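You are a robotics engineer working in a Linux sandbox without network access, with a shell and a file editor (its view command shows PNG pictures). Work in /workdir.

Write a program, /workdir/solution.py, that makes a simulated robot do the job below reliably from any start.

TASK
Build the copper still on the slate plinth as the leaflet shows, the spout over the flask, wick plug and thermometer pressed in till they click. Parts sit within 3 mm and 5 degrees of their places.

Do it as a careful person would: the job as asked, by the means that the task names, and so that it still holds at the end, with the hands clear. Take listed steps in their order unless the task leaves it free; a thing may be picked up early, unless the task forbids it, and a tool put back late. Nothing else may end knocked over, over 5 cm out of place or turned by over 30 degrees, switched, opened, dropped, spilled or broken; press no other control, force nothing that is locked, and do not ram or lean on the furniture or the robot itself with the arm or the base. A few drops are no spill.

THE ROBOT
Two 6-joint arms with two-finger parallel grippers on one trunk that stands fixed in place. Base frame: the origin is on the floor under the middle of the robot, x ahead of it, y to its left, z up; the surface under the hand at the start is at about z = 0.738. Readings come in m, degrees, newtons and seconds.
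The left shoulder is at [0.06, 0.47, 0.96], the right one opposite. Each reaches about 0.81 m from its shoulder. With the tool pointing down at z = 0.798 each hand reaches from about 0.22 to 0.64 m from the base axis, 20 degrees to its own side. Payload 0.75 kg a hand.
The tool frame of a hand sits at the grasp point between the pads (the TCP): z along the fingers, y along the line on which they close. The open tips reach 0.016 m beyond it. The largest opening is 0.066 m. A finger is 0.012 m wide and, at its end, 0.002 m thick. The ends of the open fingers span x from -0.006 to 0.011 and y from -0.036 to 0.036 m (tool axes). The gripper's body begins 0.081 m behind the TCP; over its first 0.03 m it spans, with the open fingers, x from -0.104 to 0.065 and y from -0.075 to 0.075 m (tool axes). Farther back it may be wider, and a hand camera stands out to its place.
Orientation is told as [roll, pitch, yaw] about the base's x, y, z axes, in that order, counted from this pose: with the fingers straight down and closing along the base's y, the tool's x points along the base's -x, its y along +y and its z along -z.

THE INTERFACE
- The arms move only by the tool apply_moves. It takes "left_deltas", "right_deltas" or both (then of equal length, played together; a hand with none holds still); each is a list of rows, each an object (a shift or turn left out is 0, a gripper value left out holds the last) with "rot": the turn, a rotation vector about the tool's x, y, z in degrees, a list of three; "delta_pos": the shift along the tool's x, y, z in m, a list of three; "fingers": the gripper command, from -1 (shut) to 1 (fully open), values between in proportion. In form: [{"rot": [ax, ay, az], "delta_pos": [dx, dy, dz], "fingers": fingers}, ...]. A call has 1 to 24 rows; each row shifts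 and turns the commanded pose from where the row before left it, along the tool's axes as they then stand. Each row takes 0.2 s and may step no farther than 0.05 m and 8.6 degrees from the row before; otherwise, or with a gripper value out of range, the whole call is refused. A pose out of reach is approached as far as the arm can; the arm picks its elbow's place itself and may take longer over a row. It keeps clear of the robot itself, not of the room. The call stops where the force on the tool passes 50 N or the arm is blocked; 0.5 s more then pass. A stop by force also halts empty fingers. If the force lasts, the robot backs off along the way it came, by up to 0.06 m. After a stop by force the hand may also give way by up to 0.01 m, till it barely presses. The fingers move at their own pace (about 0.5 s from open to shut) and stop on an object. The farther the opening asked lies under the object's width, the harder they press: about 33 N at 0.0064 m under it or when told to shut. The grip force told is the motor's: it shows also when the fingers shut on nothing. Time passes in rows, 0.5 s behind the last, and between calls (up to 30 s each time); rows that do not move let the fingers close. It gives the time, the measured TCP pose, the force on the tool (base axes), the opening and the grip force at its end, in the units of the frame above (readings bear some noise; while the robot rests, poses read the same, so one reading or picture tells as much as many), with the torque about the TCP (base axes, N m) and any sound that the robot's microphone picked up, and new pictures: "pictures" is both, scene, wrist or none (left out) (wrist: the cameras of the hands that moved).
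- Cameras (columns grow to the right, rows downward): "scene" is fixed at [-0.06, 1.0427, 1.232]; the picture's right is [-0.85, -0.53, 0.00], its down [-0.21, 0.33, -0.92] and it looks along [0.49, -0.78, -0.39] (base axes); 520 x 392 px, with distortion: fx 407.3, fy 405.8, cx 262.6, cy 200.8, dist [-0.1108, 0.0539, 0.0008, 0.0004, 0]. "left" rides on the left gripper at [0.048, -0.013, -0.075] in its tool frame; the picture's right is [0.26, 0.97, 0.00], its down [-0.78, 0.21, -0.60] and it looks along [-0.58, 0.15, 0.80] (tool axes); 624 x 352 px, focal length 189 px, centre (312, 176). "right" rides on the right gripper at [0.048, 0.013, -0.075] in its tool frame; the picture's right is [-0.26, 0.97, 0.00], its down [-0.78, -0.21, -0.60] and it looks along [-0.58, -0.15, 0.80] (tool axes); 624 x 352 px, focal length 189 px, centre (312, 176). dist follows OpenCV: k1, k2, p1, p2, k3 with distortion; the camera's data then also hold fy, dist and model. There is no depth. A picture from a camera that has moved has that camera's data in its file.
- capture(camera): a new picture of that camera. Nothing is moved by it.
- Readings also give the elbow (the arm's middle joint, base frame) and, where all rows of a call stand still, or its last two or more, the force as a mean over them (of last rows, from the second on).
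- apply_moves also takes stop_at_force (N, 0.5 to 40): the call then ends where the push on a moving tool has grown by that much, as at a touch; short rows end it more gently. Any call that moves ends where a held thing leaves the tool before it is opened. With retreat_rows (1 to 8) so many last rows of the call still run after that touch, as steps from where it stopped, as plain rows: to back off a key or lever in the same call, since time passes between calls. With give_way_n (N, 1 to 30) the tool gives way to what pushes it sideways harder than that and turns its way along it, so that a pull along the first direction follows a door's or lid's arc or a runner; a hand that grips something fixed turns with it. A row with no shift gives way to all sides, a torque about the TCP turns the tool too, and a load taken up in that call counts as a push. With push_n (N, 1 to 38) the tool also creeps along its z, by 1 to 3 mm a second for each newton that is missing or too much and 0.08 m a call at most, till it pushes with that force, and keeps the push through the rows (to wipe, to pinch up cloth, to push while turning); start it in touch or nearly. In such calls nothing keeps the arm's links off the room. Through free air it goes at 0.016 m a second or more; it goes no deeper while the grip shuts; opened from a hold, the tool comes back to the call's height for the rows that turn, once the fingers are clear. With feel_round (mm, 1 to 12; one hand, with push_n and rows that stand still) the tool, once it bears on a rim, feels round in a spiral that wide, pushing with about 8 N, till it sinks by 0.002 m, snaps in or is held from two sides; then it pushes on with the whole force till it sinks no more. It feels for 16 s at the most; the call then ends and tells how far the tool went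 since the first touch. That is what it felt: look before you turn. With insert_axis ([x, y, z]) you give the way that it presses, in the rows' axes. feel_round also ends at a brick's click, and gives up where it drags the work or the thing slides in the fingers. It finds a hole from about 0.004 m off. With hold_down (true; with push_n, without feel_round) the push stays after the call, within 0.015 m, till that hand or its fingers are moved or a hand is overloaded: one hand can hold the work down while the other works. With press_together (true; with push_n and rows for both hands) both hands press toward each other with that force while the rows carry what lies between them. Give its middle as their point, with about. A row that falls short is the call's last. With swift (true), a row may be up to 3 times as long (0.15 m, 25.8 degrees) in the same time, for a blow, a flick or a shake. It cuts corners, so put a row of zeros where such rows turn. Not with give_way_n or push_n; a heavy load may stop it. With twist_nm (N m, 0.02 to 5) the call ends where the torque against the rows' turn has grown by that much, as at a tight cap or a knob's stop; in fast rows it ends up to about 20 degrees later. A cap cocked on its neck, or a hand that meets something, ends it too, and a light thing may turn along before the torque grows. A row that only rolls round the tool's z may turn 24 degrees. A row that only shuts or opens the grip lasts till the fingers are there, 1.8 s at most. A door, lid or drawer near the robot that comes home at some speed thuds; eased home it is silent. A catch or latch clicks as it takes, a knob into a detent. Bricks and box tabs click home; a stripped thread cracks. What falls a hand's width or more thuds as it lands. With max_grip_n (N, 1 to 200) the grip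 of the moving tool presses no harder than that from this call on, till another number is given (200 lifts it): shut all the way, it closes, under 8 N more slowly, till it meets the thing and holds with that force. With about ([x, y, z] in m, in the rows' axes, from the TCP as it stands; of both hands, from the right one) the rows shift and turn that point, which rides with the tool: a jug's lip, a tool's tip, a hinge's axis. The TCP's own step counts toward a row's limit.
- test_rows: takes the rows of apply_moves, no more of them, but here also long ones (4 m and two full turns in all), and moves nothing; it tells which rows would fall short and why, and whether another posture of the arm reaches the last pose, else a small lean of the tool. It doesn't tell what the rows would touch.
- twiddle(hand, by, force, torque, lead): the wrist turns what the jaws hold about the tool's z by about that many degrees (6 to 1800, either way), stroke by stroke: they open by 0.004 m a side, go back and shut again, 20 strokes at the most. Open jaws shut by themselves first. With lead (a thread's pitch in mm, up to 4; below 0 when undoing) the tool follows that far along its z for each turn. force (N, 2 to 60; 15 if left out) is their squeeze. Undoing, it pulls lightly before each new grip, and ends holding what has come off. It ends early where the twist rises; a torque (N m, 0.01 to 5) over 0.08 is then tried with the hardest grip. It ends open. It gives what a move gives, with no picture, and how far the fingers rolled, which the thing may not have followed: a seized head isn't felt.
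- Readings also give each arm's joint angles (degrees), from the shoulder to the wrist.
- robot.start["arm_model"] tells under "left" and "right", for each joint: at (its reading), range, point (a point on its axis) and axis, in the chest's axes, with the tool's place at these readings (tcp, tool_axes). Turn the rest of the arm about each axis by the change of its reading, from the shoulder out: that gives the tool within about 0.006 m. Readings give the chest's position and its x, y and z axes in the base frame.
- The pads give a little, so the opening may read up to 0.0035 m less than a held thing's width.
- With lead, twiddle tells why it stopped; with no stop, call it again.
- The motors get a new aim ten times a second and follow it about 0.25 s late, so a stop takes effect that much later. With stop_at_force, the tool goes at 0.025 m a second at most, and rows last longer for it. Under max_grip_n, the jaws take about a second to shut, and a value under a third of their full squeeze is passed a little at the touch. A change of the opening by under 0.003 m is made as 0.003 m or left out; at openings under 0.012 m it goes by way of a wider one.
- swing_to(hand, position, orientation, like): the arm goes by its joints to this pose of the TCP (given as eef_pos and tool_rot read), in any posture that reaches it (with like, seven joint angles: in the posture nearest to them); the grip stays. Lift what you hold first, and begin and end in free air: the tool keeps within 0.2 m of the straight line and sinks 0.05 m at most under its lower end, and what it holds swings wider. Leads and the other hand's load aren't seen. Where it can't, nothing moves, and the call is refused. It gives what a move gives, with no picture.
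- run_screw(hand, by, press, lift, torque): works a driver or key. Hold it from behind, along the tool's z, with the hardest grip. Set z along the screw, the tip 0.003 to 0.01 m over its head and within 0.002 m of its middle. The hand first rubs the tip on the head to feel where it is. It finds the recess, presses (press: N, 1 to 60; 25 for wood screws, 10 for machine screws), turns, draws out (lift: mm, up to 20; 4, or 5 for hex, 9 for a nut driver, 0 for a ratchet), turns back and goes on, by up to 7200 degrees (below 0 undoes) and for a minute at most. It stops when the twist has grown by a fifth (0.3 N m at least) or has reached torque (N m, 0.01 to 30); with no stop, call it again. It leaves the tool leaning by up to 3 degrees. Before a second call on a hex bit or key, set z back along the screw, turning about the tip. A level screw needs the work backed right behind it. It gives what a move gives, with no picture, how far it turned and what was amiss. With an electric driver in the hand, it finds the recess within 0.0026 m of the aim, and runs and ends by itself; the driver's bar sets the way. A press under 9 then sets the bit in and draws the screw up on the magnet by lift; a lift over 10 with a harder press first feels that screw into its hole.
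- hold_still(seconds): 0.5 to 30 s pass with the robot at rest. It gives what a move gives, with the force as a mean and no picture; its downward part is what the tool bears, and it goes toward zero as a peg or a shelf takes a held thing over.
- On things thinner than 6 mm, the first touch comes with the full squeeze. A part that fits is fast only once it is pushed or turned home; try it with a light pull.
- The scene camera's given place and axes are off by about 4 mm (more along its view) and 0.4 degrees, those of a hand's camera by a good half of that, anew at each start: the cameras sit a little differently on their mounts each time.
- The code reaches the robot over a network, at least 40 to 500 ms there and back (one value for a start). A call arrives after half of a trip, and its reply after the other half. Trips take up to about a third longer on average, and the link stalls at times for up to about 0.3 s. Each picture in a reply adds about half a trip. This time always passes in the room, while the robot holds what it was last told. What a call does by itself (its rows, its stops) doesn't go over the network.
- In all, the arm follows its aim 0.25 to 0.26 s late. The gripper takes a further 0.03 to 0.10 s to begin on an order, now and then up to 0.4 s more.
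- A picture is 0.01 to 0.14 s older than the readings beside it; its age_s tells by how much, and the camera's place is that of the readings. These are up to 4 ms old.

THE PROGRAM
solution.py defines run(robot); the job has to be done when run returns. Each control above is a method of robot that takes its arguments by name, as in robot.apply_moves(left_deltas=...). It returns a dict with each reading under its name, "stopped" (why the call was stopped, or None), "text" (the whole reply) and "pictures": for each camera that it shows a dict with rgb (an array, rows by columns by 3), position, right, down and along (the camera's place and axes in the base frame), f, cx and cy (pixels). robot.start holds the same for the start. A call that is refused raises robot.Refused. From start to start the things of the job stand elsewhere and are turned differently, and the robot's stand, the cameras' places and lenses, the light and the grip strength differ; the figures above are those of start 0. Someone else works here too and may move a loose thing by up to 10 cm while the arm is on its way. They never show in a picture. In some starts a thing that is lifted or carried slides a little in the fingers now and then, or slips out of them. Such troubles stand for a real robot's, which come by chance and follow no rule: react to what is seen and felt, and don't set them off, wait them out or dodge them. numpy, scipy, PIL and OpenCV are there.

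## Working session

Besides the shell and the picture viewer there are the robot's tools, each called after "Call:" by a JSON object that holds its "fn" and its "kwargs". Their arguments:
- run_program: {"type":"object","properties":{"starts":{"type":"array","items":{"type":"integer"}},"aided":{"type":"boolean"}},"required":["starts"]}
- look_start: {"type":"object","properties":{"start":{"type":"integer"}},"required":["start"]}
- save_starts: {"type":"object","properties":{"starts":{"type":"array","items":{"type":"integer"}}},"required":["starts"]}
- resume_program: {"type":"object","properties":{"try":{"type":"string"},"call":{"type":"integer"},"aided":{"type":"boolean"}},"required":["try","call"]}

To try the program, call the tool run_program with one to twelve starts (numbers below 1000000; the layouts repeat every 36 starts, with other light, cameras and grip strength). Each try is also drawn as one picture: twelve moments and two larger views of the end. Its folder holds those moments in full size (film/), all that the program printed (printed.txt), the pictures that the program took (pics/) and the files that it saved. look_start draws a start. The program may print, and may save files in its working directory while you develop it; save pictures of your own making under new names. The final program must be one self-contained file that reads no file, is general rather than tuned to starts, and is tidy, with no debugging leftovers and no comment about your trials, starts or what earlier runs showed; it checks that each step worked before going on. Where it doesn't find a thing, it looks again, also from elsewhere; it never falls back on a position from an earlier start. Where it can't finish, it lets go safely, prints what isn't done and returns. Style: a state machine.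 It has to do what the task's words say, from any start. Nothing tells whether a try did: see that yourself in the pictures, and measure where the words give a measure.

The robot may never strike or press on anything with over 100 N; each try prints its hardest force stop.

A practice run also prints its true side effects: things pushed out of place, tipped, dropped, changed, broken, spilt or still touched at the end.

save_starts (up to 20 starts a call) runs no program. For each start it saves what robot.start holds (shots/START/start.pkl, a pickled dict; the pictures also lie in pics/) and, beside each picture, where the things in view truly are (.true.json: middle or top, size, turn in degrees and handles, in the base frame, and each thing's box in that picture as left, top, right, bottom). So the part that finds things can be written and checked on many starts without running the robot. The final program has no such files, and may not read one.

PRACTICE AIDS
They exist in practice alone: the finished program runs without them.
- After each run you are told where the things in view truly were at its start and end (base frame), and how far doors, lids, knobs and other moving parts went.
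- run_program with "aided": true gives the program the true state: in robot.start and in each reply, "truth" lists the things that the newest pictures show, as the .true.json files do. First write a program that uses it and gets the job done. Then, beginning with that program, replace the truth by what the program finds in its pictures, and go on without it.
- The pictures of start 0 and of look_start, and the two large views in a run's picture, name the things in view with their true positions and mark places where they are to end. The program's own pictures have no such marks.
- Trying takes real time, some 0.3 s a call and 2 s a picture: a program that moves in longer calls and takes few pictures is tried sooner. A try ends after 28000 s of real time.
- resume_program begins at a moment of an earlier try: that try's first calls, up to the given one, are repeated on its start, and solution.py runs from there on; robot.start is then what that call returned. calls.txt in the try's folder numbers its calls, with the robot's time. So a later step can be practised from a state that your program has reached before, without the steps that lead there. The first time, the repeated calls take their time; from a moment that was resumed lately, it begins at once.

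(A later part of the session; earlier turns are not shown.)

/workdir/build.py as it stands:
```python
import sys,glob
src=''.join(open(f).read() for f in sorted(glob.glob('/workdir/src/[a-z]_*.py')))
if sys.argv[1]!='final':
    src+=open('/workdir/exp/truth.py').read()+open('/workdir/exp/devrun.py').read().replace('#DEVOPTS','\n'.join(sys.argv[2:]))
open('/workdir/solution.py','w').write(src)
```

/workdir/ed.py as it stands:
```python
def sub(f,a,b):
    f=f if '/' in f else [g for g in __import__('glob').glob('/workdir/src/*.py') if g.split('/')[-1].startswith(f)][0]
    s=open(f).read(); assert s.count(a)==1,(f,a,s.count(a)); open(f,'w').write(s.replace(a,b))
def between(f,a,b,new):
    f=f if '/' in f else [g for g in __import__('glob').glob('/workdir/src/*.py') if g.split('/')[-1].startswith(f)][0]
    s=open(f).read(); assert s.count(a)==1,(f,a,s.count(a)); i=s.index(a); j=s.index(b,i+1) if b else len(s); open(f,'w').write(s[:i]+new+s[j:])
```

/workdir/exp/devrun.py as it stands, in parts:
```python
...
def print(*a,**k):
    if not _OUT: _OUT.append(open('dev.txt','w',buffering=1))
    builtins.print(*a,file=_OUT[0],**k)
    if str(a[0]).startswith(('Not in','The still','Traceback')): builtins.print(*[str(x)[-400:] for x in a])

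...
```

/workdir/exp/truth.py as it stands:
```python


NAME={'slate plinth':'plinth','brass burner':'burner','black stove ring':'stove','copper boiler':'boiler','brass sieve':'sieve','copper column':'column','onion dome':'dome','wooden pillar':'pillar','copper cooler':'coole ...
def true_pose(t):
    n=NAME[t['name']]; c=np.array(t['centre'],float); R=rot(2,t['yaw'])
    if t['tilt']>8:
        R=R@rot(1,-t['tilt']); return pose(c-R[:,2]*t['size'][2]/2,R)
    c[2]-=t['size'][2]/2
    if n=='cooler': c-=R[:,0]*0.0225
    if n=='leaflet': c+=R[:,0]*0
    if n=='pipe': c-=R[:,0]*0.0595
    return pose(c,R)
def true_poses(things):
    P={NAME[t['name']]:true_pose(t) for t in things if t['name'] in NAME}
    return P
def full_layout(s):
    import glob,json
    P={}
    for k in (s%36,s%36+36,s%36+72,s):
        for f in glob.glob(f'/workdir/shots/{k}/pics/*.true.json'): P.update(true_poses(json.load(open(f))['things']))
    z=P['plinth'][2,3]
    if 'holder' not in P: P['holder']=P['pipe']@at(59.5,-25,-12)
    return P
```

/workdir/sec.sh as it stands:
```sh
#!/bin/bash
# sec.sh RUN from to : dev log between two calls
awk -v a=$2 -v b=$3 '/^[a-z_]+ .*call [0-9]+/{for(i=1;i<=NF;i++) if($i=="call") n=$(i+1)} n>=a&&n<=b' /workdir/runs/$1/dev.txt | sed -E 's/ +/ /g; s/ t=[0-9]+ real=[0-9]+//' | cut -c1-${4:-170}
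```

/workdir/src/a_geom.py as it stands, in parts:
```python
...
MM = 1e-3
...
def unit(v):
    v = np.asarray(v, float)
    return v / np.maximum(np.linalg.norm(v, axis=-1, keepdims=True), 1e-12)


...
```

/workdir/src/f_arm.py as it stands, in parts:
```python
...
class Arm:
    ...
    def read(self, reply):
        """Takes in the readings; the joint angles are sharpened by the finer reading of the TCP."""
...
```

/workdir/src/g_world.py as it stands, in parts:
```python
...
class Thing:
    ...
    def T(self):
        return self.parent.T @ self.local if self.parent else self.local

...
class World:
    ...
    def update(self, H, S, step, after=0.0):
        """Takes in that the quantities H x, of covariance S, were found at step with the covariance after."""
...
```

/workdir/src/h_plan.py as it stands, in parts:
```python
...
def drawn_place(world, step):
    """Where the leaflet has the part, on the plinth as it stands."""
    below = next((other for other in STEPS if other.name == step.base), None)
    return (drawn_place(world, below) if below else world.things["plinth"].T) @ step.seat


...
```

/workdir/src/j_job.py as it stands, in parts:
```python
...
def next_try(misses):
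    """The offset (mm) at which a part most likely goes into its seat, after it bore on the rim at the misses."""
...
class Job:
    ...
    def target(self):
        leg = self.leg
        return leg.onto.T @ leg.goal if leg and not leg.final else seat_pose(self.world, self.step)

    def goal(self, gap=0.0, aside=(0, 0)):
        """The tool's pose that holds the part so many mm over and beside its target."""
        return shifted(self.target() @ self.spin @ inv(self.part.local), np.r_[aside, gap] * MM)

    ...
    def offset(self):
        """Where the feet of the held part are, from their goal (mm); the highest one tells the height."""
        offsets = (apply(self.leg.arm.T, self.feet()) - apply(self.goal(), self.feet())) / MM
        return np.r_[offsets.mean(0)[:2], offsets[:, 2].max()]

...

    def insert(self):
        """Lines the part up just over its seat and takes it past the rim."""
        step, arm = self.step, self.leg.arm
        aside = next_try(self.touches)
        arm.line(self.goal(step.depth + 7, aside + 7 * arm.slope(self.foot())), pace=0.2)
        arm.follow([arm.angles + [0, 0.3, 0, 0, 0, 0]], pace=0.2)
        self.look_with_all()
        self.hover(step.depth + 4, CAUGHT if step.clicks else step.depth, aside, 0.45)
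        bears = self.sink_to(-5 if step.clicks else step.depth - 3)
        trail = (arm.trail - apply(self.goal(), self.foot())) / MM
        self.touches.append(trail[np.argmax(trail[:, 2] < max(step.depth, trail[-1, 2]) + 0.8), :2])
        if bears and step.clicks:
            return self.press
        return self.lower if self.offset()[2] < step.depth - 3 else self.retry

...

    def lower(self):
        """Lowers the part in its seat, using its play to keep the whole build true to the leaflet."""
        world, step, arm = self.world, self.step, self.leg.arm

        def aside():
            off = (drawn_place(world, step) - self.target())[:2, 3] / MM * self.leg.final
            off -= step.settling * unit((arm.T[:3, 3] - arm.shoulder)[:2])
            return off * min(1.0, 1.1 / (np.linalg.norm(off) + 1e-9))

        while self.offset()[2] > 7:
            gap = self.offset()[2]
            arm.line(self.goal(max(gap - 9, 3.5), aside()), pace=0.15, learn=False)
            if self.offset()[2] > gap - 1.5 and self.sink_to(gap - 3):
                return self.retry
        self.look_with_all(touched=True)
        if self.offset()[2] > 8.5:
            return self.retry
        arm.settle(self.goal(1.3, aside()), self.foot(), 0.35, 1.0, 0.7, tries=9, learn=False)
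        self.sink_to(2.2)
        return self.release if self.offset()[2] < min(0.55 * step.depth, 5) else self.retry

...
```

Call:
{"fn": "resume_program", "kwargs": {"try": "078_start268", "call": 543, "aided": true}}

```text
start 268: the program ran to its end; ended at 1038 s after 124 calls; force stops 0; side effects: none; picture: runs/079_start268/film.png
truly, at the start (base frame, m): slate plinth middle [0.478, -0.062, 0.756], turned 172.0 degrees; brass burner middle [0.366, 0.101, 0.756], turned 3.0 degrees; black stove ring middle [0.536, 0.133, 0.771], turned 40.0 degrees; copper boiler middle [0.372, 0.188, 0.782], turned 8.0 degrees; brass sieve middle [0.264, -0.112, 0.76], turned -5.0 degrees; copper column middle [0.517, 0.275, 0.767], turned -155.0 degrees; onion dome middle [0.298, 0.346, 0.774], turned 85.0 degrees; wooden pillar middle [0.446, -0.258, 0.783], turned 40.0 degrees; copper cooler middle [0.25, -0.462, 0.784], turned -93.0 degrees; cooling coil middle [0.235, -0.354, 0.789], turned -131.0 degrees; receiving flask middle [0.238, -0.255, 0.773], turned 11.0 degrees; swan neck pipe middle [0.476, -0.434, 0.795], turned -97.0 degrees; wick plug middle [0.386, -0.399, 0.752], turned 167.0 degrees; round thermometer middle [0.564, -0.342, 0.756], turned 6.0 degrees; pipe holder middle [0.451, -0.432, 0.775], turned -97.0 degrees
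truly, at the end (base frame, m): slate plinth middle [0.478, -0.062, 0.756], turned 172.0 degrees; brass burner middle [0.562, -0.073, 0.776], turned -19.0 degrees; black stove ring middle [0.562, -0.073, 0.791], turned 4.0 degrees; copper boiler middle [0.562, -0.073, 0.852], turned -20.0 degrees; brass sieve middle [0.562, -0.073, 0.89], turned -92.0 degrees; copper column middle [0.562, -0.073, 0.907], turned -28.0 degrees; onion dome middle [0.298, 0.346, 0.774], turned 85.0 degrees; wooden pillar middle [0.443, -0.058, 0.803], turned 59.0 degrees; copper cooler middle [0.25, -0.462, 0.784], turned -93.0 degrees; cooling coil middle [0.235, -0.354, 0.789], turned -131.0 degrees; receiving flask middle [0.371, -0.048, 0.793], turned 15.0 degrees; swan neck pipe middle [0.476, -0.434, 0.795], turned -97.0 degrees; round thermometer middle [0.564, -0.342, 0.756], turned 6.0 degrees; leaflet middle [0.704, 0.296, 0.875], turned -93.0 degrees; pipe holder middle [0.451, -0.432, 0.775], turned -97.0 degrees
Not in place: dome, cooler, coil, pipe, thermometer
VERDICT dome 496.0 z-180.5 t0 y-0; cooler 428.0 z-94.2 t0 y95; coil 362.7 z-105.2 t0 y0; pipe 311.3 z-178.5 t0 y91; thermometer 268.2 z-259.5 t0 y-0;
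```

```bash
cd /workdir && ./ds.sh 079_start268; ./sec.sh 079_start268 537 700 150 | grep -v "^ look" | head -50
```

```text
== 079_start268
<TROUBLE 546 carry the column can't be set down as it is held> put_@546 surv@562 | colu@606Rc2 | dome@664Lc5 <Not in place: dome, cooler, coil, pipe, thermometer> <VERDICT dome 496.0 z-180.5 t0 y-0; cooler 428.0 z-94.2 t0 y95; coil 362.7 z-105.2 t0 y0; pipe 311.3 z-178.5 t0 y91; thermometer 268.2 z-259.5 t0 y-0;>
carry column call 543
 travel l 2 -> [-49. 55. 34. 14. 37. -17.] off [-0.1 0.2 0.2 0.7 -0.3 -0.5]
TROUBLE 546 carry the column can't be set down as it is held
recover column call 546
put_aside column call 546
carry column call 546
 travel l 2 -> [-51. 35. 97. -63. 47. 112.] off [ 0.1 0. -0.1 0. -0.8 0.3]
set_down column call 550
 settle 2x [ 0.3 0.3 -0.9] [ 0.3 0. -0. ]
 sink 558 True 0.9,-1.8,5.4(F-1.3) 1.1,-1.1,3.5(o0.07 F0.9) -0.1,-0.2,1.0(o-0.04 F2.7) -0.1,-0.3,1.0(o0.20 F5.9) 0.6,-0.9,0.9(o0.44 F5.1) 0.4,-1.0,0.9
release column call 558
check column call 561
choose column call 562
survey column call 562
 travel l 1 -> [ -9. -29. 135. -0. 72. 6.] off [-0.2 -1.5 0.1 -0. -0.3 -0.2]
 travel l 1 -> [ -8. -1. 110. -0. 71. 7.] off [ 0.5 -0.7 0.9 -0. -0.3 -0. ]
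 travel l 1 -> [-9. 17. 86. 0. 67. 6.] off [-0.2 0.3 -0.4 0.1 0.5 -0.3]
 travel l 1 -> [-30. 28. 71. 0. 66. -15.] off [-0.5 0.2 0. 0.2 -0.2 -0.1]
 travel l 1 -> [-45. 37. 57. -0. 58. -29.] off [ 0.4 0.7 -1.4 -0.5 1.1 0.7]
 travel l 1 -> [-55. 33. 62. 0. 73. -40.] off [-0.3 1.4 -0.6 0.3 0.2 -0.3]
 travel l 1 -> [-39. 15. 89. 0. 76. -25.] off [ 0.4 0.3 -0.4 0.1 -0. -0.1]
 travel l 1 -> [-65. 20. 81. 0. 72. -50.] off [-0.4 -0.5 0.7 0.1 -0.4 -0.3]
 travel l 1 -> [-57. 2. 106. 0. 71. -42.] off [-0.2 -0.3 0. 0.1 -0.7 -0.7]
 travel l 1 -> [-40. -16. 126. -0. 70. -25.] off [ 0.2 -1.1 0.3 -0.1 -0.3 0.4]
 travel l 1 -> [ 0. -46. 126. 0. 70. 0.] off [ 0.2 -1.1 0.7 0.2 0.2 0.2]
 travel r 1 -> [ 8. -29. 135. 0. 74. -6.] off [-0.4 -0.9 0.3 0.2 0.6 -0.1]
 travel r 1 -> [ 8. -1. 109. 0. 72. -7.] off [-0.2 0.1 0.1 0. 0. -0.5]
 travel r 1 -> [ 9. 18. 85. 0. 67. -7.] off [-0. 0.9 -0.9 0.2 0.2 -0.1]
 travel r 1 -> [30. 27. 71. -0. 67. 15.] off [ 0.2 -0.4 0.6 -0.1 -0. -0.2]
 travel r 1 -> [46. 36. 58. -0. 57. 31.] off [ 0.6 -0.1 0.5 -0.1 -0.3 0.6]
 travel r 1 -> [55. 33. 62. 0. 74. 40.] off [-0.3 1.3 -0. 0. -0. -0.4]
 travel r 1 -> [39. 13. 90. 0. 77. 25.] off [-0.5 -0.7 0.5 0. 0. 0.1]
 travel r 1 -> [64. 21. 79. 0. 74. 49.] off [ 0. 0.5 -0.9 0.1 0.1 -0.1]
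 travel r 1 -> [ 57. 3. 105. -0. 73. 42.] off [-0.2 0.4 -0.7 -0.2 0.4 -0.1]
 travel r 1 -> [ 42. -16. 124. 0. 71. 26.] off [ 0.5 -0.3 -0.5 0.2 0.6 0.5]
 travel r 1 -> [ -0. -46. 126. -0. 70. -1.] off [-0.3 -0.9 0.7 -0.1 0.4 -0.6]
calibrate column call 606
review column call 606
 review 20 []
search column call 606
choose column call 606
approach column call 606 right onto=boiler risk=0 cost=2.4 q=[55. 41. 89. 40. 47. 82.]
 travel r 1 -> [55. 35. 90. 37. 50. 86.] off [ 0.1 -0.7 1.9 0.3 -1.3 -0.8]
poise column call 609
 settle 1x [0.4 0.2 1.9] [ 1. -0.5 0.5]
grasp column call 613
 settle 2x [-0.8 -0.8 -1.1] [0.5 0.5 0.4]
lift column call 617
carry column call 619
 travel r 2 -> [ 33. 48. 36. 17. 72. 143.] off [-0.2 0.3 0. 0.2 0.1 -0.1]
```

```bash
cd /workdir && cat > e.py <<'E'
from ed import *
between('j_','    def lower(self):','        while self.offset()[2] > 7:','''    def lower(self):
        """Lowers the part in its seat."""
        step, arm = self.step, self.leg.arm
''')
sub('j_','max(gap - 9, 3.5), aside())','max(gap - 9, 3.5), self.truing(1.1))')
sub('j_','self.goal(1.3, aside())','self.goal(1.3, self.truing(1.1))')
sub('j_','    def insert(self):','''    def truing(self, play):
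        """The shift (mm), within the play of its seat, that keeps the held part truest to the leaflet."""
        arm = self.leg.arm
        off = (drawn_place(self.world, self.step) - self.target())[:2, 3] / MM * self.leg.final
        off -= self.step.settling * unit((arm.T[:3, 3] - arm.shoulder)[:2])
        return off * min(1.0, play / (np.linalg.norm(off) + 1e-9))

    def insert(self):''')
sub('j_','        aside = next_try(self.touches)\n','        aside = next_try(self.touches) if self.touches else self.truing(0.7 * (step.name == "thermometer"))\n')
E
python e.py; python build.py dev && python -c "import solution"
```

```text
(no output)
```

Call:
{"fn": "run_program", "kwargs": {"starts": [255,259,280,304,309], "aided": true}}

```text
start 255: the program ran to its end; ended at 2286 s after 1298 calls; force stops 3, the hardest at 56 N; side effects: none; picture: runs/080_start255/film.png
truly, at the start (base frame, m): slate plinth middle [0.627, -0.101, 0.748], turned 12.0 degrees; brass burner middle [0.564, 0.164, 0.749], turned 154.0 degrees; black stove ring middle [0.382, -0.036, 0.764], turned -109.0 degrees; copper boiler middle [0.486, 0.278, 0.775], turned 123.0 degrees; brass sieve middle [0.304, 0.08, 0.752], turned 146.0 degrees; copper column middle [0.443, 0.131, 0.76], turned -9.0 degrees; onion dome middle [0.325, 0.228, 0.767], turned 170.0 degrees; wooden pillar middle [0.378, -0.273, 0.776], turned -18.0 degrees; copper cooler middle [0.289, -0.425, 0.776], turned -119.0 degrees; cooling coil middle [0.387, -0.133, 0.782], turned 47.0 degrees; receiving flask middle [0.408, -0.371, 0.766], turned -174.0 degrees; swan neck pipe middle [0.569, -0.349, 0.788], turned -64.0 degrees; wick plug middle [0.55, -0.466, 0.752], turned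 78.0 degrees; round thermometer middle [0.415, -0.486, 0.748], turned -60.0 degrees; pipe holder middle [0.546, -0.36, 0.768], turned -64.0 degrees
truly, at the end (base frame, m): slate plinth middle [0.59, -0.116, 0.748], turned -15.0 degrees; brass burner middle [0.508, -0.092, 0.769], turned -154.0 degrees; black stove ring middle [0.508, -0.093, 0.784], turned -123.0 degrees; copper boiler middle [0.507, -0.093, 0.845], turned 170.0 degrees; copper column middle [0.507, -0.093, 0.9], turned -72.0 degrees; onion dome middle [0.507, -0.092, 0.947], turned -118.0 degrees; wooden pillar middle [0.623, -0.125, 0.796], turned 61.0 degrees; copper cooler middle [0.644, -0.131, 0.87], turned -16.0 degrees; cooling coil middle [0.623, -0.124, 0.887], turned -14.0 degrees; receiving flask middle [0.693, -0.144, 0.786], turned 108.0 degrees; swan neck pipe middle [0.565, -0.108, 0.966], turned -15.0 degrees; round thermometer middle [0.508, -0.092, 1.008], turned 82.0 degrees; knurled spindle middle [0.433, 0.476, 0.785], turned -91.0 degrees; black hand wheel middle [0.348, 0.484, 0.751], turned -91.0 degrees; black thumb nut middle [0.349, 0.562, 0.752], turned -91.0 degrees; brass spacer middle [0.434, 0.551, 0.765], turned -91.0 degrees
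The still is built.
VERDICT dome 2.2 z0.5 t0 y-0;

start 259: the program ran to its end; ended at 1744 s after 1118 calls; force stops 0; side effects: none; picture: runs/080_start259/film.png
truly, at the start (base frame, m): slate plinth middle [0.494, 0.022, 0.759], turned 86.0 degrees; brass burner middle [0.342, 0.085, 0.759], turned -8.0 degrees; black stove ring middle [0.636, 0.022, 0.774], turned -132.0 degrees; copper boiler middle [0.593, 0.241, 0.785], turned 78.0 degrees; brass sieve middle [0.386, 0.278, 0.763], turned -62.0 degrees; copper column middle [0.577, 0.359, 0.77], turned -59.0 degrees; onion dome middle [0.345, 0.376, 0.777], turned -41.0 degrees; wooden pillar middle [0.325, -0.017, 0.786], turned 133.0 degrees; copper cooler middle [0.321, -0.421, 0.787], turned -16.0 degrees; cooling coil middle [0.38, -0.26, 0.792], turned 60.0 degrees; receiving flask middle [0.617, -0.466, 0.776], turned 133.0 degrees; swan neck pipe middle [0.507, -0.338, 0.798], turned -94.0 degrees; wick plug middle [0.637, -0.259, 0.755], turned -176.0 degrees; round thermometer middle [0.598, -0.198, 0.759], turned 49.0 degrees; pipe holder middle [0.482, -0.336, 0.778], turned -94.0 degrees; knurled spindle middle [0.508, 0.495, 0.796], turned -96.0 degrees
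truly, at the end (base frame, m): slate plinth middle [0.494, 0.022, 0.759], turned 86.0 degrees; brass burner middle [0.488, -0.063, 0.779], turned -25.0 degrees; black stove ring middle [0.489, -0.063, 0.794], turned -122.0 degrees; copper boiler middle [0.489, -0.062, 0.855], turned 27.0 degrees; copper column middle [0.489, -0.061, 0.91], turned -145.0 degrees; onion dome middle [0.49, -0.061, 0.957], turned -170.0 degrees; wooden pillar middle [0.497, 0.058, 0.806], turned 147.0 degrees; copper cooler middle [0.498, 0.081, 0.88], turned 85.0 degrees; cooling coil middle [0.495, 0.058, 0.897], turned 146.0 degrees; receiving flask middle [0.503, 0.13, 0.796], turned -154.0 degrees; swan neck pipe middle [0.493, -0.001, 0.976], turned 88.0 degrees; round thermometer middle [0.49, -0.061, 1.018], turned 67.0 degrees; black hand wheel middle [0.424, 0.511, 0.761], turned -96.0 degrees; knurled spindle middle [0.508, 0.495, 0.796], turned -96.0 degrees; black thumb nut middle [0.432, 0.589, 0.762], turned -96.0 degrees; peg board middle [0.471, 0.575, 0.771], turned -96.0 degrees
The still is built.
VERDICT dome 2.6 z-0.5 t0 y0; pipe 3.7 z-0.5 t0 y2; thermometer 2.6 z-0.5 t0 y-0;

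start 280: the program ran to its end; ended at 1592 s after 1046 calls; force stops 0; side effects: none; picture: runs/080_start280/film.png
truly, at the start (base frame, m): slate plinth middle [0.647, -0.176, 0.761], turned 142.0 degrees; brass burner middle [0.422, -0.199, 0.761], turned 125.0 degrees; black stove ring middle [0.436, -0.056, 0.776], turned -7.0 degrees; copper boiler middle [0.495, 0.079, 0.787], turned -149.0 degrees; brass sieve middle [0.347, -0.016, 0.765], turned 53.0 degrees; copper column middle [0.403, 0.204, 0.772], turned -99.0 degrees; onion dome middle [0.613, 0.051, 0.779], turned 2.0 degrees; wooden pillar middle [0.378, -0.499, 0.788], turned 74.0 degrees; copper cooler middle [0.309, -0.398, 0.789], turned -178.0 degrees; cooling coil middle [0.349, -0.175, 0.794], turned -96.0 degrees; receiving flask middle [0.457, -0.402, 0.778], turned -21.0 degrees; swan neck pipe middle [0.645, -0.434, 0.8], turned -95.0 degrees; wick plug middle [0.288, -0.245, 0.757], turned -134.0 degrees; round thermometer middle [0.437, -0.311, 0.761], turned -107.0 degrees; knurled spindle middle [0.481, 0.39, 0.798], turned -93.0 degrees; black hand wheel middle [0.397, 0.401, 0.763], turned -93.0 degrees
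truly, at the end (base frame, m): slate plinth middle [0.607, -0.176, 0.761], turned 131.0 degrees; brass burner middle [0.662, -0.24, 0.781], turned 57.0 degrees; black stove ring middle [0.662, -0.24, 0.796], turned -34.0 degrees; copper boiler middle [0.662, -0.24, 0.857], turned -180.0 degrees; copper column middle [0.662, -0.24, 0.912], turned -143.0 degrees; onion dome middle [0.662, -0.24, 0.959], turned -100.0 degrees; wooden pillar middle [0.584, -0.149, 0.808], turned 110.0 degrees; copper cooler middle [0.57, -0.132, 0.883], turned 131.0 degrees; cooling coil middle [0.585, -0.149, 0.9], turned -171.0 degrees; receiving flask middle [0.537, -0.094, 0.798], turned 6.0 degrees; swan neck pipe middle [0.623, -0.195, 0.978], turned 130.0 degrees; round thermometer middle [0.661, -0.24, 1.02], turned -34.0 degrees; black thumb nut middle [0.4, 0.479, 0.764], turned -93.0 degrees; knurled spindle middle [0.481, 0.39, 0.798], turned -93.0 degrees; black hand wheel middle [0.397, 0.401, 0.763], turned -93.0 degrees; black thumb nut middle [0.403, 0.544, 0.764], turned -93.0 degrees
The still is built.
VERDICT

start 304: the program ran to its end; ended at 1515 s after 910 calls; force stops 0; side effects: none; picture: runs/080_start304/film.png
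truly, at the start (base frame, m): slate plinth middle [0.478, -0.062, 0.756], turned 172.0 degrees; brass burner middle [0.366, 0.101, 0.756], turned 3.0 degrees; black stove ring middle [0.536, 0.133, 0.771], turned 40.0 degrees; copper boiler middle [0.372, 0.188, 0.782], turned 8.0 degrees; brass sieve middle [0.264, -0.112, 0.76], turned -5.0 degrees; copper column middle [0.517, 0.275, 0.767], turned -155.0 degrees; onion dome middle [0.298, 0.346, 0.774], turned 85.0 degrees; wooden pillar middle [0.446, -0.258, 0.783], turned 40.0 degrees; copper cooler middle [0.25, -0.462, 0.784], turned -93.0 degrees; cooling coil middle [0.235, -0.354, 0.789], turned -131.0 degrees; receiving flask middle [0.238, -0.255, 0.773], turned 11.0 degrees; swan neck pipe middle [0.476, -0.434, 0.795], turned -97.0 degrees; wick plug middle [0.383, -0.398, 0.752], turned 167.0 degrees; round thermometer middle [0.564, -0.342, 0.756], turned 6.0 degrees; pipe holder middle [0.451, -0.432, 0.775], turned -97.0 degrees; knurled spindle middle [0.402, 0.451, 0.793], turned -93.0 degrees
truly, at the end (base frame, m): slate plinth middle [0.478, -0.062, 0.756], turned 172.0 degrees; brass burner middle [0.562, -0.074, 0.776], turned -19.0 degrees; black stove ring middle [0.561, -0.073, 0.791], turned 5.0 degrees; copper boiler middle [0.561, -0.074, 0.852], turned 4.0 degrees; copper column middle [0.561, -0.075, 0.907], turned 114.0 degrees; onion dome middle [0.561, -0.075, 0.954], turned -42.0 degrees; wooden pillar middle [0.442, -0.058, 0.803], turned 60.0 degrees; copper cooler middle [0.42, -0.057, 0.878], turned 174.0 degrees; cooling coil middle [0.442, -0.06, 0.894], turned 123.0 degrees; receiving flask middle [0.37, -0.048, 0.793], turned 15.0 degrees; swan neck pipe middle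 [0.503, -0.067, 0.973], turned 173.0 degrees; round thermometer middle [0.561, -0.074, 1.015], turned -38.0 degrees; knurled spindle middle [0.402, 0.451, 0.793], turned -93.0 degrees; black hand wheel middle [0.318, 0.462, 0.758], turned -93.0 degrees; black thumb nut middle [0.322, 0.54, 0.759], turned -93.0 degrees; brass spacer middle [0.406, 0.525, 0.773], turned -93.0 degrees
The still is built.
VERDICT sieve 2.5 z0.0 t0 y0; cooler 2.4 z-0.2 t0 y2; coil 3.2 z-0.2 t0 y-0;

start 309: the program ran to its end; ended at 2519 s after 1463 calls; force stops 0; side effects: none; picture: runs/080_start309/film.png
truly, at the start (base frame, m): slate plinth middle [0.633, -0.08, 0.754], turned -157.0 degrees; brass burner middle [0.276, 0.138, 0.755], turned -159.0 degrees; black stove ring middle [0.364, 0.069, 0.77], turned 76.0 degrees; copper boiler middle [0.516, 0.304, 0.781], turned 16.0 degrees; brass sieve middle [0.389, 0.287, 0.758], turned -45.0 degrees; copper column middle [0.304, -0.131, 0.766], turned -170.0 degrees; onion dome middle [0.296, 0.318, 0.773], turned 106.0 degrees; wooden pillar middle [0.282, -0.262, 0.782], turned -172.0 degrees; copper cooler middle [0.307, -0.487, 0.782], turned -119.0 degrees; cooling coil middle [0.368, -0.275, 0.788], turned -27.0 degrees; receiving flask middle [0.68, -0.398, 0.772], turned 36.0 degrees; swan neck pipe middle [0.506, -0.432, 0.794], turned -101.0 degrees; wick plug middle [0.422, -0.054, 0.75], turned 160.0 degrees; round thermometer middle [0.356, -0.389, 0.754], turned -57.0 degrees; pipe holder middle [0.481, -0.428, 0.774], turned -101.0 degrees; knurled spindle middle [0.413, 0.417, 0.791], turned -92.0 degrees
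truly, at the end (base frame, m): slate plinth middle [0.6, -0.086, 0.754], turned 178.0 degrees; brass burner middle [0.684, -0.089, 0.775], turned 113.0 degrees; black stove ring middle [0.685, -0.088, 0.79], turned 27.0 degrees; copper boiler middle [0.684, -0.089, 0.851], turned -103.0 degrees; copper column middle [0.684, -0.088, 0.906], turned 85.0 degrees; onion dome middle [0.684, -0.088, 0.953], turned -1.0 degrees; wooden pillar middle [0.565, -0.085, 0.802], turned 124.0 degrees; copper cooler middle [0.542, -0.084, 0.876], turned 179.0 degrees; cooling coil middle [0.564, -0.085, 0.893], turned -76.0 degrees; receiving flask middle [0.492, -0.083, 0.792], turned 73.0 degrees; swan neck pipe middle [0.624, -0.086, 0.972], turned 179.0 degrees; round thermometer middle [0.683, -0.087, 1.014], turned -97.0 degrees; knurled spindle middle [0.413, 0.417, 0.791], turned -92.0 degrees; black thumb nut middle [0.331, 0.505, 0.758], turned -92.0 degrees; black hand wheel middle [0.329, 0.427, 0.757], turned -92.0 degrees; brass spacer middle [0.416, 0.492, 0.771], turned -92.0 degrees
The still is built.
VERDICT pipe 2.4 z0.5 t0 y1; thermometer 2.8 z0.5 t0 y0;
```

```bash
cd /workdir && ./ds.sh $(ls runs | grep ^080)
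```

```text
== 080_start255
surv@8 no-boil no-wick insp@52 | plin@58R>tc6 | plin@86R>tc1 | burn@115L>tc3 | burn@151Rc1 | flas@208Rc4 | pill@253Rc2 | wick@309Rc5 t90 s125.6z-30 p125.8 e0.4 <TROUBLE 372 check the wick has not stayed where it was put> surv@374 no-wick insp@420 | wick@427R>tc8 | wick@455Rc2 put_@505 <TROUBLE 518 set_down the right arm fell short (stopped in row 2 (right> put_@518 <TROUBLE 522 set_down the right arm fell short (stopped in row 7 (right> put_@522 <TROUBLE 529 set_down the right arm fell short (stopped in row 4 (right> put_@529 surv@545 | burn@591Rc1 retr@641 | wick@667Rc2 snap716 t0 s0.0 p2.0 e0.4 push@721 t0 s0.0 p2.0 e0.5 | stov@742Rc3 | boil@800Lc4 | siev@858Rc2 | colu@912Lc4 | dome@964Lc4 | cool@1033Rc5 | coil@1083Rc3 t0 s0.9 p2.1 e1.2 | pipe@1141Rc3 | ther@1202Rc2 t0 s0.7z5 p2.0 e0.5 push@1254 snap1287 stray thermometer [-0.7 -0.7 2.4] 3 t0 s0.8 p2.0 e0.5 <The still is built.> <VERDICT dome 2.2 z0.5 t0 y-0;>
== 080_start259
surv@8 no-flas no-wick insp@52 insp@59 | burn@68Rc2 surv@115 no-flas insp@161 surv@167 insp@214 insp@221 insp@231 insp@241 no-flas insp@249 | flas@257R>tc3 | flas@285Lc1 | pill@335Lc1 | wick@398R>tc8 | wick@431Lc5 t0 s0.0z2 p0.2 e0.9 push@490 snap504 | stov@514Lc6 | boil@570Lc3 | siev@625Lc3 | colu@676Lc3 | dome@738Lc3 | cool@791Rc5 | coil@855Rc3 t0 s0.7 p0.6 e2.3 | coil@927Lc1 | pipe@992Rc5 | ther@1056Rc1 snap1105 t0 s1.1 p2.6 e2.1 <The still is built.> <VERDICT dome 2.6 z-0.5 t0 y0; pipe 3.7 z-0.5 t0 y2; thermometer 2.6 z-0.5 t0 y-0;>
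== 080_start280
surv@8 no-pipe no-wick insp@52 | plin@58R>tc3 | burn@86Rc2 | flas@134Rc1 | pill@193Rc1 | wick@243R>tc8 | wick@273Rc5 snap313 t3 s1.1 p1.4 e0.1 push@318 | stov@342Rc3 | boil@394Rc3 | siev@452Rc2 | colu@493L>tc4 | colu@525Rc2 <TROUBLE 531 approach the column is not where it was> surv@532 | colu@579Rc4 | dome@637L>tc6 | dome@668Rc2 | cool@716Rc4 | coil@767Rc2 t0 s1.2 p2.1 e1.1 | pipe@825R>hc7 stray pipe [6.5 4.5 1.5] 3 | pipe@889Rc4 | ther@948Rc3 push@998 snap1010 stray thermometer [0.5 0.3 2.3] 4 push@1021 <The still is built.> <VERDICT>
== 080_start304
surv@8 no-cool no-coil stray pipe [-3. 1.9 3.6] 3 no-ther no-wick insp@52 | burn@59Rc2 | flas@112Rc1 | pill@163Rc1 | wick@218R>tc10 | wick@246Rc5 snap297 t1 s0.0 p1.1 e0.2 push@302 | stov@327L>tc6 | stov@363Rc3 | boil@417Rc4 | siev@471Rc2 | colu@516Lc4 | dome@574Lc5 | cool@640Rc4 | coil@694Rc1 t0 s0.9 p3.1 e1.8 | pipe@751Rc4 retr@792 | ther@822Rc3 t1 s1.2z5 p1.1 e1.9 push@875 snap899 t0 s1.1 p1.1 e2.1 <The still is built.> <VERDICT sieve 2.5 z0.0 t0 y0; cooler 2.4 z-0.2 t0 y2; coil 3.2 z-0.2 t0 y-0;>
== 080_start309
surv@8 no-boil no-siev no-flas no-wick insp@52 | plin@59R>tc1 | plin@88R>tc2 | plin@114R>tc1 | plin@142R>tc1 | plin@169R>tc2 | plin@198R>tc1 | burn@227L>tc10 | burn@261Rc9 | flas@315Rc1 | pill@366Rc2 | wick@417R>tc12 | wick@447Rc9 t3 s1.0z4 p0.1 e0.2 push@515 snap552 t4 s0.0 p0.9 e0.1 | stov@557Rc9 | boil@614L>tc6 | boil@643Rc4 | siev@697L>tc6 | siev@729Rc4 | colu@791Rc4 | dome@844L>tc7 | dome@874Rc5 | cool@923Rc4 | coil@979Rc3 t0 s1.6 p2.2 e1.9 | pipe@1044Rc8 | ther@1105R>tc7 | ther@1133Rc4 retr@1176 retr@1198 retr@1216 retr@1237 retr@1255 retr@1273 thud1295 t180 s133.3z-232 p133.7 e1.5 <TROUBLE 1298 check the thermometer has not stayed where it was put> surv@1301 no-ther insp@1347 | ther@1355R>tsc10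 | ther@1381Rc4 t2 s0.5z5 p2.8 e1.1 push@1431 snap1451 t0 s0.5 p2.8 e1.1 <The still is built.> <VERDICT pipe 2.4 z0.5 t0 y1; thermometer 2.8 z0.5 t0 y0;>
```

```bash
cd /workdir && python wr.py wick 080 | cut -c1-250; ./sec.sh 080_start255 340 372 230 | grep -v "^ settle" | tail -32; ./sec.sh 080_start255 490 544 200 | grep -v "^ travel" | head -70
```

```text
080 255 lean47 8t1:2 8t4:3 7t5:4 7t4:6 6t5:9 6t6:11-12 6t7:12-14 6t8:13-14 5t8:18-33 |6t9 |-42t68 |-43t90
080 255 lean8 8t2:2-3 7t2:4-7 6t2:9-10 6t3:16 5t3:17-18 4t3:21-21 4t2:23 -0t0:22 |-0t0 |-0t0 |-0t0
080 259 lean47 8t1:3-2 7t0:4-4 7t1:5 6t1:7-8 4t1:11-12 2t1:12-17 2t0:18 2t1:19-28 2t0:29-34 2t1:34 |2t0 |2t0 |2t0
080 280 lean45 7t3:3-4 6t3:6-8 4t3:10 1t3:10 |1t3 |1t3 |1t3
080 304 lean64 9t1:2 8t1:3 7t1:4 6t1:7 5t1:7-9 4t1:10 2t1:9-26 1t1:28 |1t1 |1t1 |1t1
080 309 lean53 9t2:2--3 8t2:-3 7t2:6 6t2:8-12 6t1:12 6t2:13-14 6t1:15 5t1:17 5t0:18 4t0:18-18 4t1:18 4t2:18-19 4t3:19-19 4t2:18-17 |4t3 |4t3 |4t3
press wick call 348
 push 349 at [0.9 0.4 5.8] F 8.6 9.1
 push 350 at [1.2 0.5 5.5] F 10.3 11.0
 push 351 at [1.2 0.6 5.4] F 10.9 11.7
 push 352 at [1.4 1.1 5. ] F 11.7 11.9
 push 353 at [1.3 1.1 4.9] F 14.0 13.6
 push 354 at [0.8 0.5 4.4] F 14.1 13.4
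 push 355 at [0.7 0.4 4.3] F 14.5 13.5
 push 356 at [0.1 0.2 1.9] F 15.8 14.2
 push 357 at [-0.2 -0.5 0.8] F 17.9 17.8
 push 358 at [ 0.1 -0.3 0.8] F 22.1 22.8
 push 359 at [ 0.3 -0.1 0.8] F 22.8 23.6
 push 360 at [ 0.3 -0.1 0.7] F 21.9 22.5
 push 361 at [ 0.5 -0.4 0.7] F 23.7 25.0
 push 362 at [ 0.5 -0.4 0.7] F 25.0 26.7
 push 363 at [ 0.5 -0.4 0.7] F 27.1 28.2
 push 364 at [ 0.7 -0.4 0.7] F 28.0 30.0
 push 365 at [ 1.2 -0.1 0.6] F 31.1 32.9
 look 366 r 0.3s burn(0.63,162,4) wick(0.36,77,12) wick(0.49,58,5) | err vs burn [ 0.1 -2.7 -7.8] tilt 1.7/[8]
 look 367 l 0.2s burn(0.4,100,1) | err vs burn [ 0.1 -2.7 -7.8] tilt 1.7/[8]
release wick call 367
check wick call 370
 look 371 r 0.2s burn(0.56,187,2) wick(0.33,91,16) | err vs burn [-99. -77.1 28.4] tilt 0.1/[90]
 look 372 l 0.2s burn(0.44,110,1) wick(0.19,60,7) | err vs burn [-99. -77.1 28.4] tilt 0.1/[90]
 true seat wick [90] [ 75.8 100.1 -30. ] pl [ 77.1 99.4 -29.5] est [-0.1 0.4 -1.5]
TROUBLE 372 check the wick has not stayed where it was put
recover wick call 372
press wick call 493
 push 494 at [-0.2 0.2 7.2] F 7.1 7.4
 push 495 at [0.2 0.2 6.2] F 12.9 12.2
 push 496 at [0.2 0.3 6.2] F 11.5 11.5
 push 497 at [0.1 0.1 6.1] F 12.8 12.0
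 push 498 at [0. 0.1 6.2] F 14.4 13.7
 push 499 at [-0.1 0. 6.1] F 14.0 13.7
 push 500 at [-1.2 -0.7 4. ] F 14.4 13.7
 push 501 at [-1.7 -1.4 2.5] F 15.0 14.8
 push 502 at [-2.9 -1.9 -0.5] F 14.9 14.4
 look 503 r 0.2s burn(0.49,103,1) wick(0.47,63,5) wick(0.47,75,21) | err vs burn [ 0.3 -1.2 -1.4] tilt 6.1/[9]
 look 504 l 0.2s burn(0.29,95,2) | err vs burn [ 0.5 -0.1 -1.4] tilt 6.1/[9]
put_aside wick call 505
lift wick call 506
 look 508 r 0.1s burn(0.2,223,0) wick(0.48,71,5) wick(0.51,72,1) | err vs plin [ 0.6 -0.5 -1.8] tilt 8.1/[9]
carry wick call 508
 look 511 r 0.2s burn(0.15,163,1) wick(0.59,70,1) wick(0.59,76,0) | err vs burn [-212.5 94.4 -6.2] tilt 0.4/[0]
set_down wick call 511
 STOPPED 518 stopped in row 2 (right hand): the force on the tool passed its limit at 56 N (the readings are from after the stop); the commanded pose is now the measured one []
TROUBLE 518 set_down the right arm fell short (stopped in row 2 (right hand): the force on the tool passed its limit at 56 N (the readings are from after the stop); the commanded pose is now the measu
recover wick call 518
put_aside wick call 518
carry wick call 518
 look 521 r 0.2s wick(0.51,66,10) wick(0.54,66,1) | err vs burn [-217.9 19.8 -15.1] tilt 3.2/[6]
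set_down wick call 521
 STOPPED 522 stopped in row 7 (right hand): the force on the tool passed its limit at 50 N (the readings are from after the stop); the commanded pose is now the measured one []
TROUBLE 522 set_down the right arm fell short (stopped in row 7 (right hand): the force on the tool passed its limit at 50 N (the readings are from after the stop); the commanded pose is now the measu
recover wick call 522
put_aside wick call 522
carry wick call 522
 look 525 r 0.2s wick(0.59,68,5) wick(0.6,70,0) | err vs burn [-199.1 87.2 -21.7] tilt 1.1/[5]
set_down wick call 525
 STOPPED 529 stopped in row 4 (right hand): the force on the tool passed its limit at 50 N (the readings are from after the stop); the commanded pose is now the measured one []
TROUBLE 529 set_down the right arm fell short (stopped in row 4 (right hand): the force on the tool passed its limit at 50 N (the readings are from after the stop); the commanded pose is now the measu
recover wick call 529
put_aside wick call 529
carry wick call 529
 look 532 r 0.1s wick(0.53,73,3) wick(0.55,72,0) | err vs burn [-210.7 58.9 -21.2] tilt 0.6/[3]
set_down wick call 532
 settle 4x [-1.5 0.8 -0.5] [ 0. -0.1 0.2]
 sink 541 True 2.7,1.1,5.0(F-1.0) 0.0,-0.3,-3.6(o-0.77 F6.9) 0.2,-0.3,-3.7(o0.01 F15.8) 0.2,-0.3,-3.7(o0.27 F19.1) 0.2,-0.4,-3.6(o0.51 F20.4)
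release wick call 541
check wick call 544
 look 545 r 0.1s wick(0.44,102,7) | err vs burn [-201.1 83. -19.9] tilt 0.0/[0]
```

```bash
cd /workdir && cat > z.py <<'E'
import glob,re,sys,pickle,numpy as np
for f in sorted(glob.glob('runs/0[2-9]*/dev.txt')):
    run=f.split('/')[1]
    if int(run[:3])<25: continue
    txt=open(f).read(); ms=re.findall(r'press wick call (\d+)(?:.*\n)((?:  .*\n)*)(release|put_aside|retry) wick call (\d+)',txt)
    ms=[m for m in ms if 'snap' not in m[1]]
    if not ms: continue
    try: L={n:(k,r) for n,_,k,r in pickle.load(open(f.replace('dev.txt','log.pkl'),'rb'))}
    except Exception: continue
    for a,body,nx,n in ms:
        a,n=int(a),int(n); n=n+1 if nx=='release' else n
        if n not in L or n-1 not in L: continue
        h='left' if 'left_deltas' in L[n][0] else 'right'; T={}
        def tg(k):
            for m in sorted(L):
                if m<=k: T.update({t['name']:t for t in L[m][1].get('truth') or []})
            return f"{(T['wick plug']['centre'][2]-T['brass burner']['centre'][2])*1e3-19.4:.0f}t{T['wick plug']['tilt']}"
        pu=re.findall(r'push \d+ at \[([^\]]*)\] F +(\S+)',body); tr=' '.join(f'{float(s.split()[2]):.1f}:{float(F):.0f}' for s,F in pu)
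        z=lambda k:L[k][1][h+'_eef_pos'][2]*1e3; F=lambda k:L[k][1][h+'_ft_force'][2]
        print(run[:3],run[9:],nx[:3],tg(n-1),tg(n),tg(n+3),f'rise {z(n)-z(n-1):.1f} F {F(n-1):.0f}>{F(n):.0f} |',tr[-110:])
E
python z.py
```

```text
025 72 ret 6t2 6t2 16t2 rise 0.0 F 1>1 | 6.4:12
025 72 ret 6t3 6t3 16t2 rise 0.0 F 0>-0 | 6.1:8 5.7:11
025 72 rel 6t2 6t2 8t4 rise 0.0 F 1>2 | 5.6:9 5.5:12
025 78 rel 1t1 1t1 1t1 rise 0.0 F -1>-1 | 6.3:8 5.9:12 5.5:15 4.3:16 4.1:18 3.6:21 2.1:24 2.0:26 -0.3:28 -0.4:30 -0.6:34
029 77 ret 5t2 5t2 16t1 rise 0.0 F 1>2 | 6.2:10 5.8:11
029 78 rel 3t3 3t3 3t3 rise 0.1 F 2>-2 | 5.9:10 5.7:12 5.5:15 4.6:17 4.2:20 3.9:22 1.1:24 1.0:27 0.8:30 0.6:33 0.6:36
030 80 ret 6t2 6t2 6t3 rise 0.0 F 2>2 | 5.7:10
031 104 rel 1t1 1t1 1t1 rise 0.6 F 29>1 | 5.3:8 4.8:11 4.2:14 3.7:16 3.2:17 3.0:20 0.7:21 0.6:24 0.3:31
036 87 rel 2t4 2t4 2t4 rise 0.2 F 32>1 | 6.2:7 5.8:10 5.6:12 5.1:13 4.1:15 3.3:17 0.4:19 0.4:21 0.4:24 0.3:26 0.2:32
036 90 rel 4t6 4t6 4t6 rise -0.5 F 25>1 | 6.1:12 6.1:14 5.9:14 5.8:17 4.8:20 4.2:20 2.9:22 0.7:23 -1.9:26
036 92 rel 2t0 1t0 1t0 rise 0.4 F 27>-1 | 6.1:6 5.2:12 5.0:15 4.9:15 4.1:18 4.0:18 3.7:22 3.2:23 2.8:26 2.5:28 0.8:29
036 95 rel 1t8 1t8 1t8 rise 0.0 F 12>-0 | 3.2:11 2.0:15 -0.3:13
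039 130 rel 4t5 4t5 4t5 rise 0.2 F 20>-1 | 5.6:9 5.0:12 3.1:12 1.3:13 1.0:15 0.7:17 -0.3:20
041 127 rel 2t1 2t1 2t1 rise 0.1 F 30>3 | 5.9:9 5.6:10 5.3:14 4.3:16 4.2:17 4.1:20 3.9:22 3.7:24 3.5:26 1.5:27 1.4:30
046 158 rel 3t5 3t5 3t5 rise -0.2 F 20>1 | 3.8:11 2.3:13 0.8:14 0.3:16 -0.8:18
049 213 rel 4t10 4t10 4t10 rise 0.1 F 19>-1 | 5.8:8 4.9:12 4.6:12 3.6:14 1.1:15 0.1:17 -1.7:19
050 213 rel 4t9 4t9 4t10 rise 0.1 F 4>4 | 5.5:8 4.8:13 4.5:13 3.6:14 -0.1:17
050 213 rel 4t9 4t9 4t11 rise -0.1 F 4>2 | 4.1:8 4.0:10 3.9:15 1.6:15 -1.6:16
050 213 rel 5t10 4t10 4t10 rise 0.0 F 1>1 | 6.7:6 5.5:12 5.4:13 5.2:15 2.3:15
052 213 rel 4t7 4t7 4t7 rise -0.1 F 14>1 | 5.3:9 5.1:10 4.5:13 3.4:13 2.9:13 1.6:15
056 214 rel 2t4 2t4 2t4 rise -0.5 F 31>1 | 5.9:8 5.8:8 5.2:10 4.8:12 4.1:15 3.6:15 1.5:17 1.5:18 1.4:20 1.4:20 1.4:22 1.5:24 1.5:26 1.4:27 1.4:27 1.5:30
056 215 rel 4t10 4t10 4t10 rise -0.2 F 18>1 | 5.7:8 5.3:12 4.9:12 4.9:13 4.8:16 4.7:16 3.6:16 1.4:18
056 216 rel 5t8 6t8 -24t90 rise 0.3 F 13>2 | 6.5:6 5.6:9 3.2:12 3.0:10 2.8:12 1.6:14 1.3:12 1.1:13
056 217 rel 2t2 2t2 2t2 rise 0.1 F 29>-1 | 5.1:6 4.7:9 4.6:10 4.3:12 4.1:14 4.0:16 3.6:16 3.3:17 3.0:19 2.9:20 2.9:22 2.6:24 2.1:25 1.6:26 1.0:27 0.8:29
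056 218 rel 1t0 1t0 1t0 rise 0.1 F 29>3 | 4.1:10 3.2:10 3.2:14 2.2:11 1.2:15 1.2:15 1.2:18 1.1:19 1.1:20 1.0:21 1.0:23 1.0:25 0.9:27 1.0:28 0.9:29
057 216 rel 4t22 4t22 -44t90 rise -0.2 F 6>1 | 6.5:9 2.0:11
060 213 rel 7t0 7t1 9t1 rise 0.2 F 6>1 | 
060 216 rel 6t1 6t1 8t3 rise -0.1 F 6>1 | 6.4:6
060 219 rel 4t1 4t1 4t1 rise -0.3 F 6>0 | 
060 220 rel 6t1 6t1 6t1 rise 0.0 F 6>1 | 
060 221 rel 4t2 5t2 4t1 rise 0.5 F 8>-1 | 
061 235 rel 5t1 5t1 5t1 rise 0.0 F 5>0 | 
061 237 rel 6t1 6t1 6t2 rise 0.0 F 7>-2 | 6.6:5
061 244 rel 6t1 5t1 6t0 rise 0.3 F 8>-0 | 
061 248 rel 6t1 7t1 7t1 rise 0.2 F 6>2 | 
062 232 rel 5t1 5t1 5t1 rise -0.1 F 6>-2 | 4.4:5
065 222 rel 6t2 7t2 -44t90 rise 0.1 F 8>1 | 
065 223 rel 6t0 6t0 8t1 rise 0.1 F 9>3 | 6.4:7
065 224 rel 5t4 5t4 5t4 rise -0.1 F 6>0 | 
065 225 rel 5t3 5t3 5t3 rise 0.0 F 8>0 | 
065 226 rel 6t3 5t4 6t3 rise 0.3 F 9>-0 | 5.2:8
070 222 rel 6t0 6t0 4t56 rise 0.1 F 10>2 | 6.8:5 6.1:9
071 222 rel 4t3 4t3 5t8 rise 0.1 F 16>0 | 6.3:9 5.9:11 5.9:12 5.8:12 5.8:13 5.7:16 5.5:18 4.4:18
072 216 rel 5t7 6t7 -44t90 rise 0.3 F 11>1 | 6.2:8 5.4:9 3.5:11
073 216 ret 5t4 6t4 20t2 rise 0.4 F 11>2 | 6.2:8 4.3:10 3.7:11 3.1:7 3.1:10 2.9:13 2.6:13 1.0:13 -2.0:11
073 216 rel 5t2 5t2 -44t90 rise 0.0 F 11>2 | 5.2:5 3.3:12
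074 216 ret 5t4 6t4 19t2 rise 0.4 F 12>1 | 6.2:8 4.3:10 3.7:11 3.1:7 3.1:10 2.9:13 2.6:13 0.9:13 -2.1:11
074 216 rel 7t3 7t3 -44t90 rise 0.1 F 7>-2 | 
075 216 put 5t1 6t1 44t2 rise 0.6 F 11>1 | 6.6:6 4.2:11 3.4:11 3.1:12 2.0:10 2.0:13 1.0:13 0.9:12 -1.5:12
080 255 rel 5t8 6t9 -43t90 rise -0.2 F 33>3 | .5:10 5.4:11 5.0:12 4.9:14 4.4:14 4.3:14 1.9:16 0.8:18 0.8:22 0.8:23 0.7:22 0.7:24 0.7:25 0.7:27 0.7:28 0.6:31
080 255 put 4t9 4t9 5t9 rise -0.2 F 15>1 | 7.2:7 6.2:13 6.2:12 6.1:13 6.2:14 6.1:14 4.0:14 2.5:15 -0.5:15
080 259 rel 2t1 2t0 2t0 rise 0.8 F 34>4 | .3:11 3.9:12 1.8:12 1.7:14 1.6:16 1.4:18 1.4:19 1.4:21 1.4:22 1.4:24 1.3:23 1.3:26 1.1:28 1.1:28 1.1:28 1.0:34
080 309 rel 4t2 4t3 4t3 rise -0.4 F 17>-0 | .1:18 3.8:18 3.8:19 3.7:19 3.7:19 2.8:20 2.7:20 2.3:19 2.3:17 2.1:16 2.0:18 2.0:17 1.6:17 1.4:18 1.6:16 1.5:18
```

```bash
cd /workdir && cat > z.py <<'E'
import glob,re,sys,pickle,numpy as np
o=[]
for f in sorted(glob.glob('runs/0[2-9]*/dev.txt')):
    run=f.split('/')[1]
    if int(run[:3])<25: continue
    txt=open(f).read(); ms=re.findall(r'set_down wick call (\d+)(?:.*\n)(?:  .*\n)*release wick call (\d+)',txt)
    if not ms: continue
    try: L={n:(k,r) for n,_,k,r in pickle.load(open(f.replace('dev.txt','log.pkl'),'rb'))}
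    except Exception: continue
    for a,n in ms:
        n=int(n); T={}
        def tg(k):
            for m in sorted(L):
                if m<=k: T.update({t['name']:t for t in L[m][1].get('truth') or []})
            return T['wick plug']
        a=tg(n); b=tg(n+6)
        o.append(f"{run[9:]}:{a['tilt']}>{b['tilt']}/{np.linalg.norm(np.subtract(a['centre'],b['centre']))*1e3:.0f}")
print(*o)
E
python z.py; for r in runs/07[78]* runs/080* runs/06[015]*; do ls $r/ck 2>/dev/null | grep choose | sort -t_ -k2 -n | awk -v r=$r -v n=$(grep -m1 "approach wick" $r/dev.txt | awk '{print $4}') -F_ '$2==n{printf "%s:%s ", substr(r,6), n}'; done
```

```text
72:1>0/0 79:90>90/2 79:90>90/3 104:90>90/2 88:88>90/1 91:90>90/2 93:90>90/2 104:90>90/2 86:89>90/2 93:90>90/1 90:1>0/0 96:91>90/0 97:90>90/2 102:92>90/2 107:91>90/3 126:1>0/0 130:90>90/1 124:92>90/5 127:90>90/3 129:90>90/6 140:87>90/3 136:90>90/2 151:90>90/2 158:90>90/0 208:91>90/2 211:1>0/1 212:89>90/3 213:90>90/2 213:1>0/1 215:89>90/3 216:0>0/0 216:90>90/0 218:90>90/3 213:90>90/3 216:0>0/1 220:92>90/1 235:90>90/4 237:89>90/3 244:90>90/2 248:90>90/2 232:92>90/2 223:90>90/1 226:90>90/2 216:0>0/1 228:89>90/3 268:90>90/1 271:90>90/3 273:89>90/2 284:89>90/1 255:2>0/1 255:1>0/0 259:90>90/2 280:90>90/2 304:93>90/1 309:89>90/3
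077_start227:257 077_start228:219 077_start229:288 077_start230:275 077_start231:284 078_start257:232 078_start268:220 078_start271:268 078_start273:506 078_start284:386 080_start255:309 080_start259:398 080_start280:243 080_start304:218 080_start309:417 060_start213:312 060_start216:225 060_start219:308 060_start220:211 060_start221:216 061_start235:357 061_start237:371 061_start244:251 061_start248:351 065_start222:425 065_start223:253 065_start224:243 065_start225:299 065_start226:243 
```

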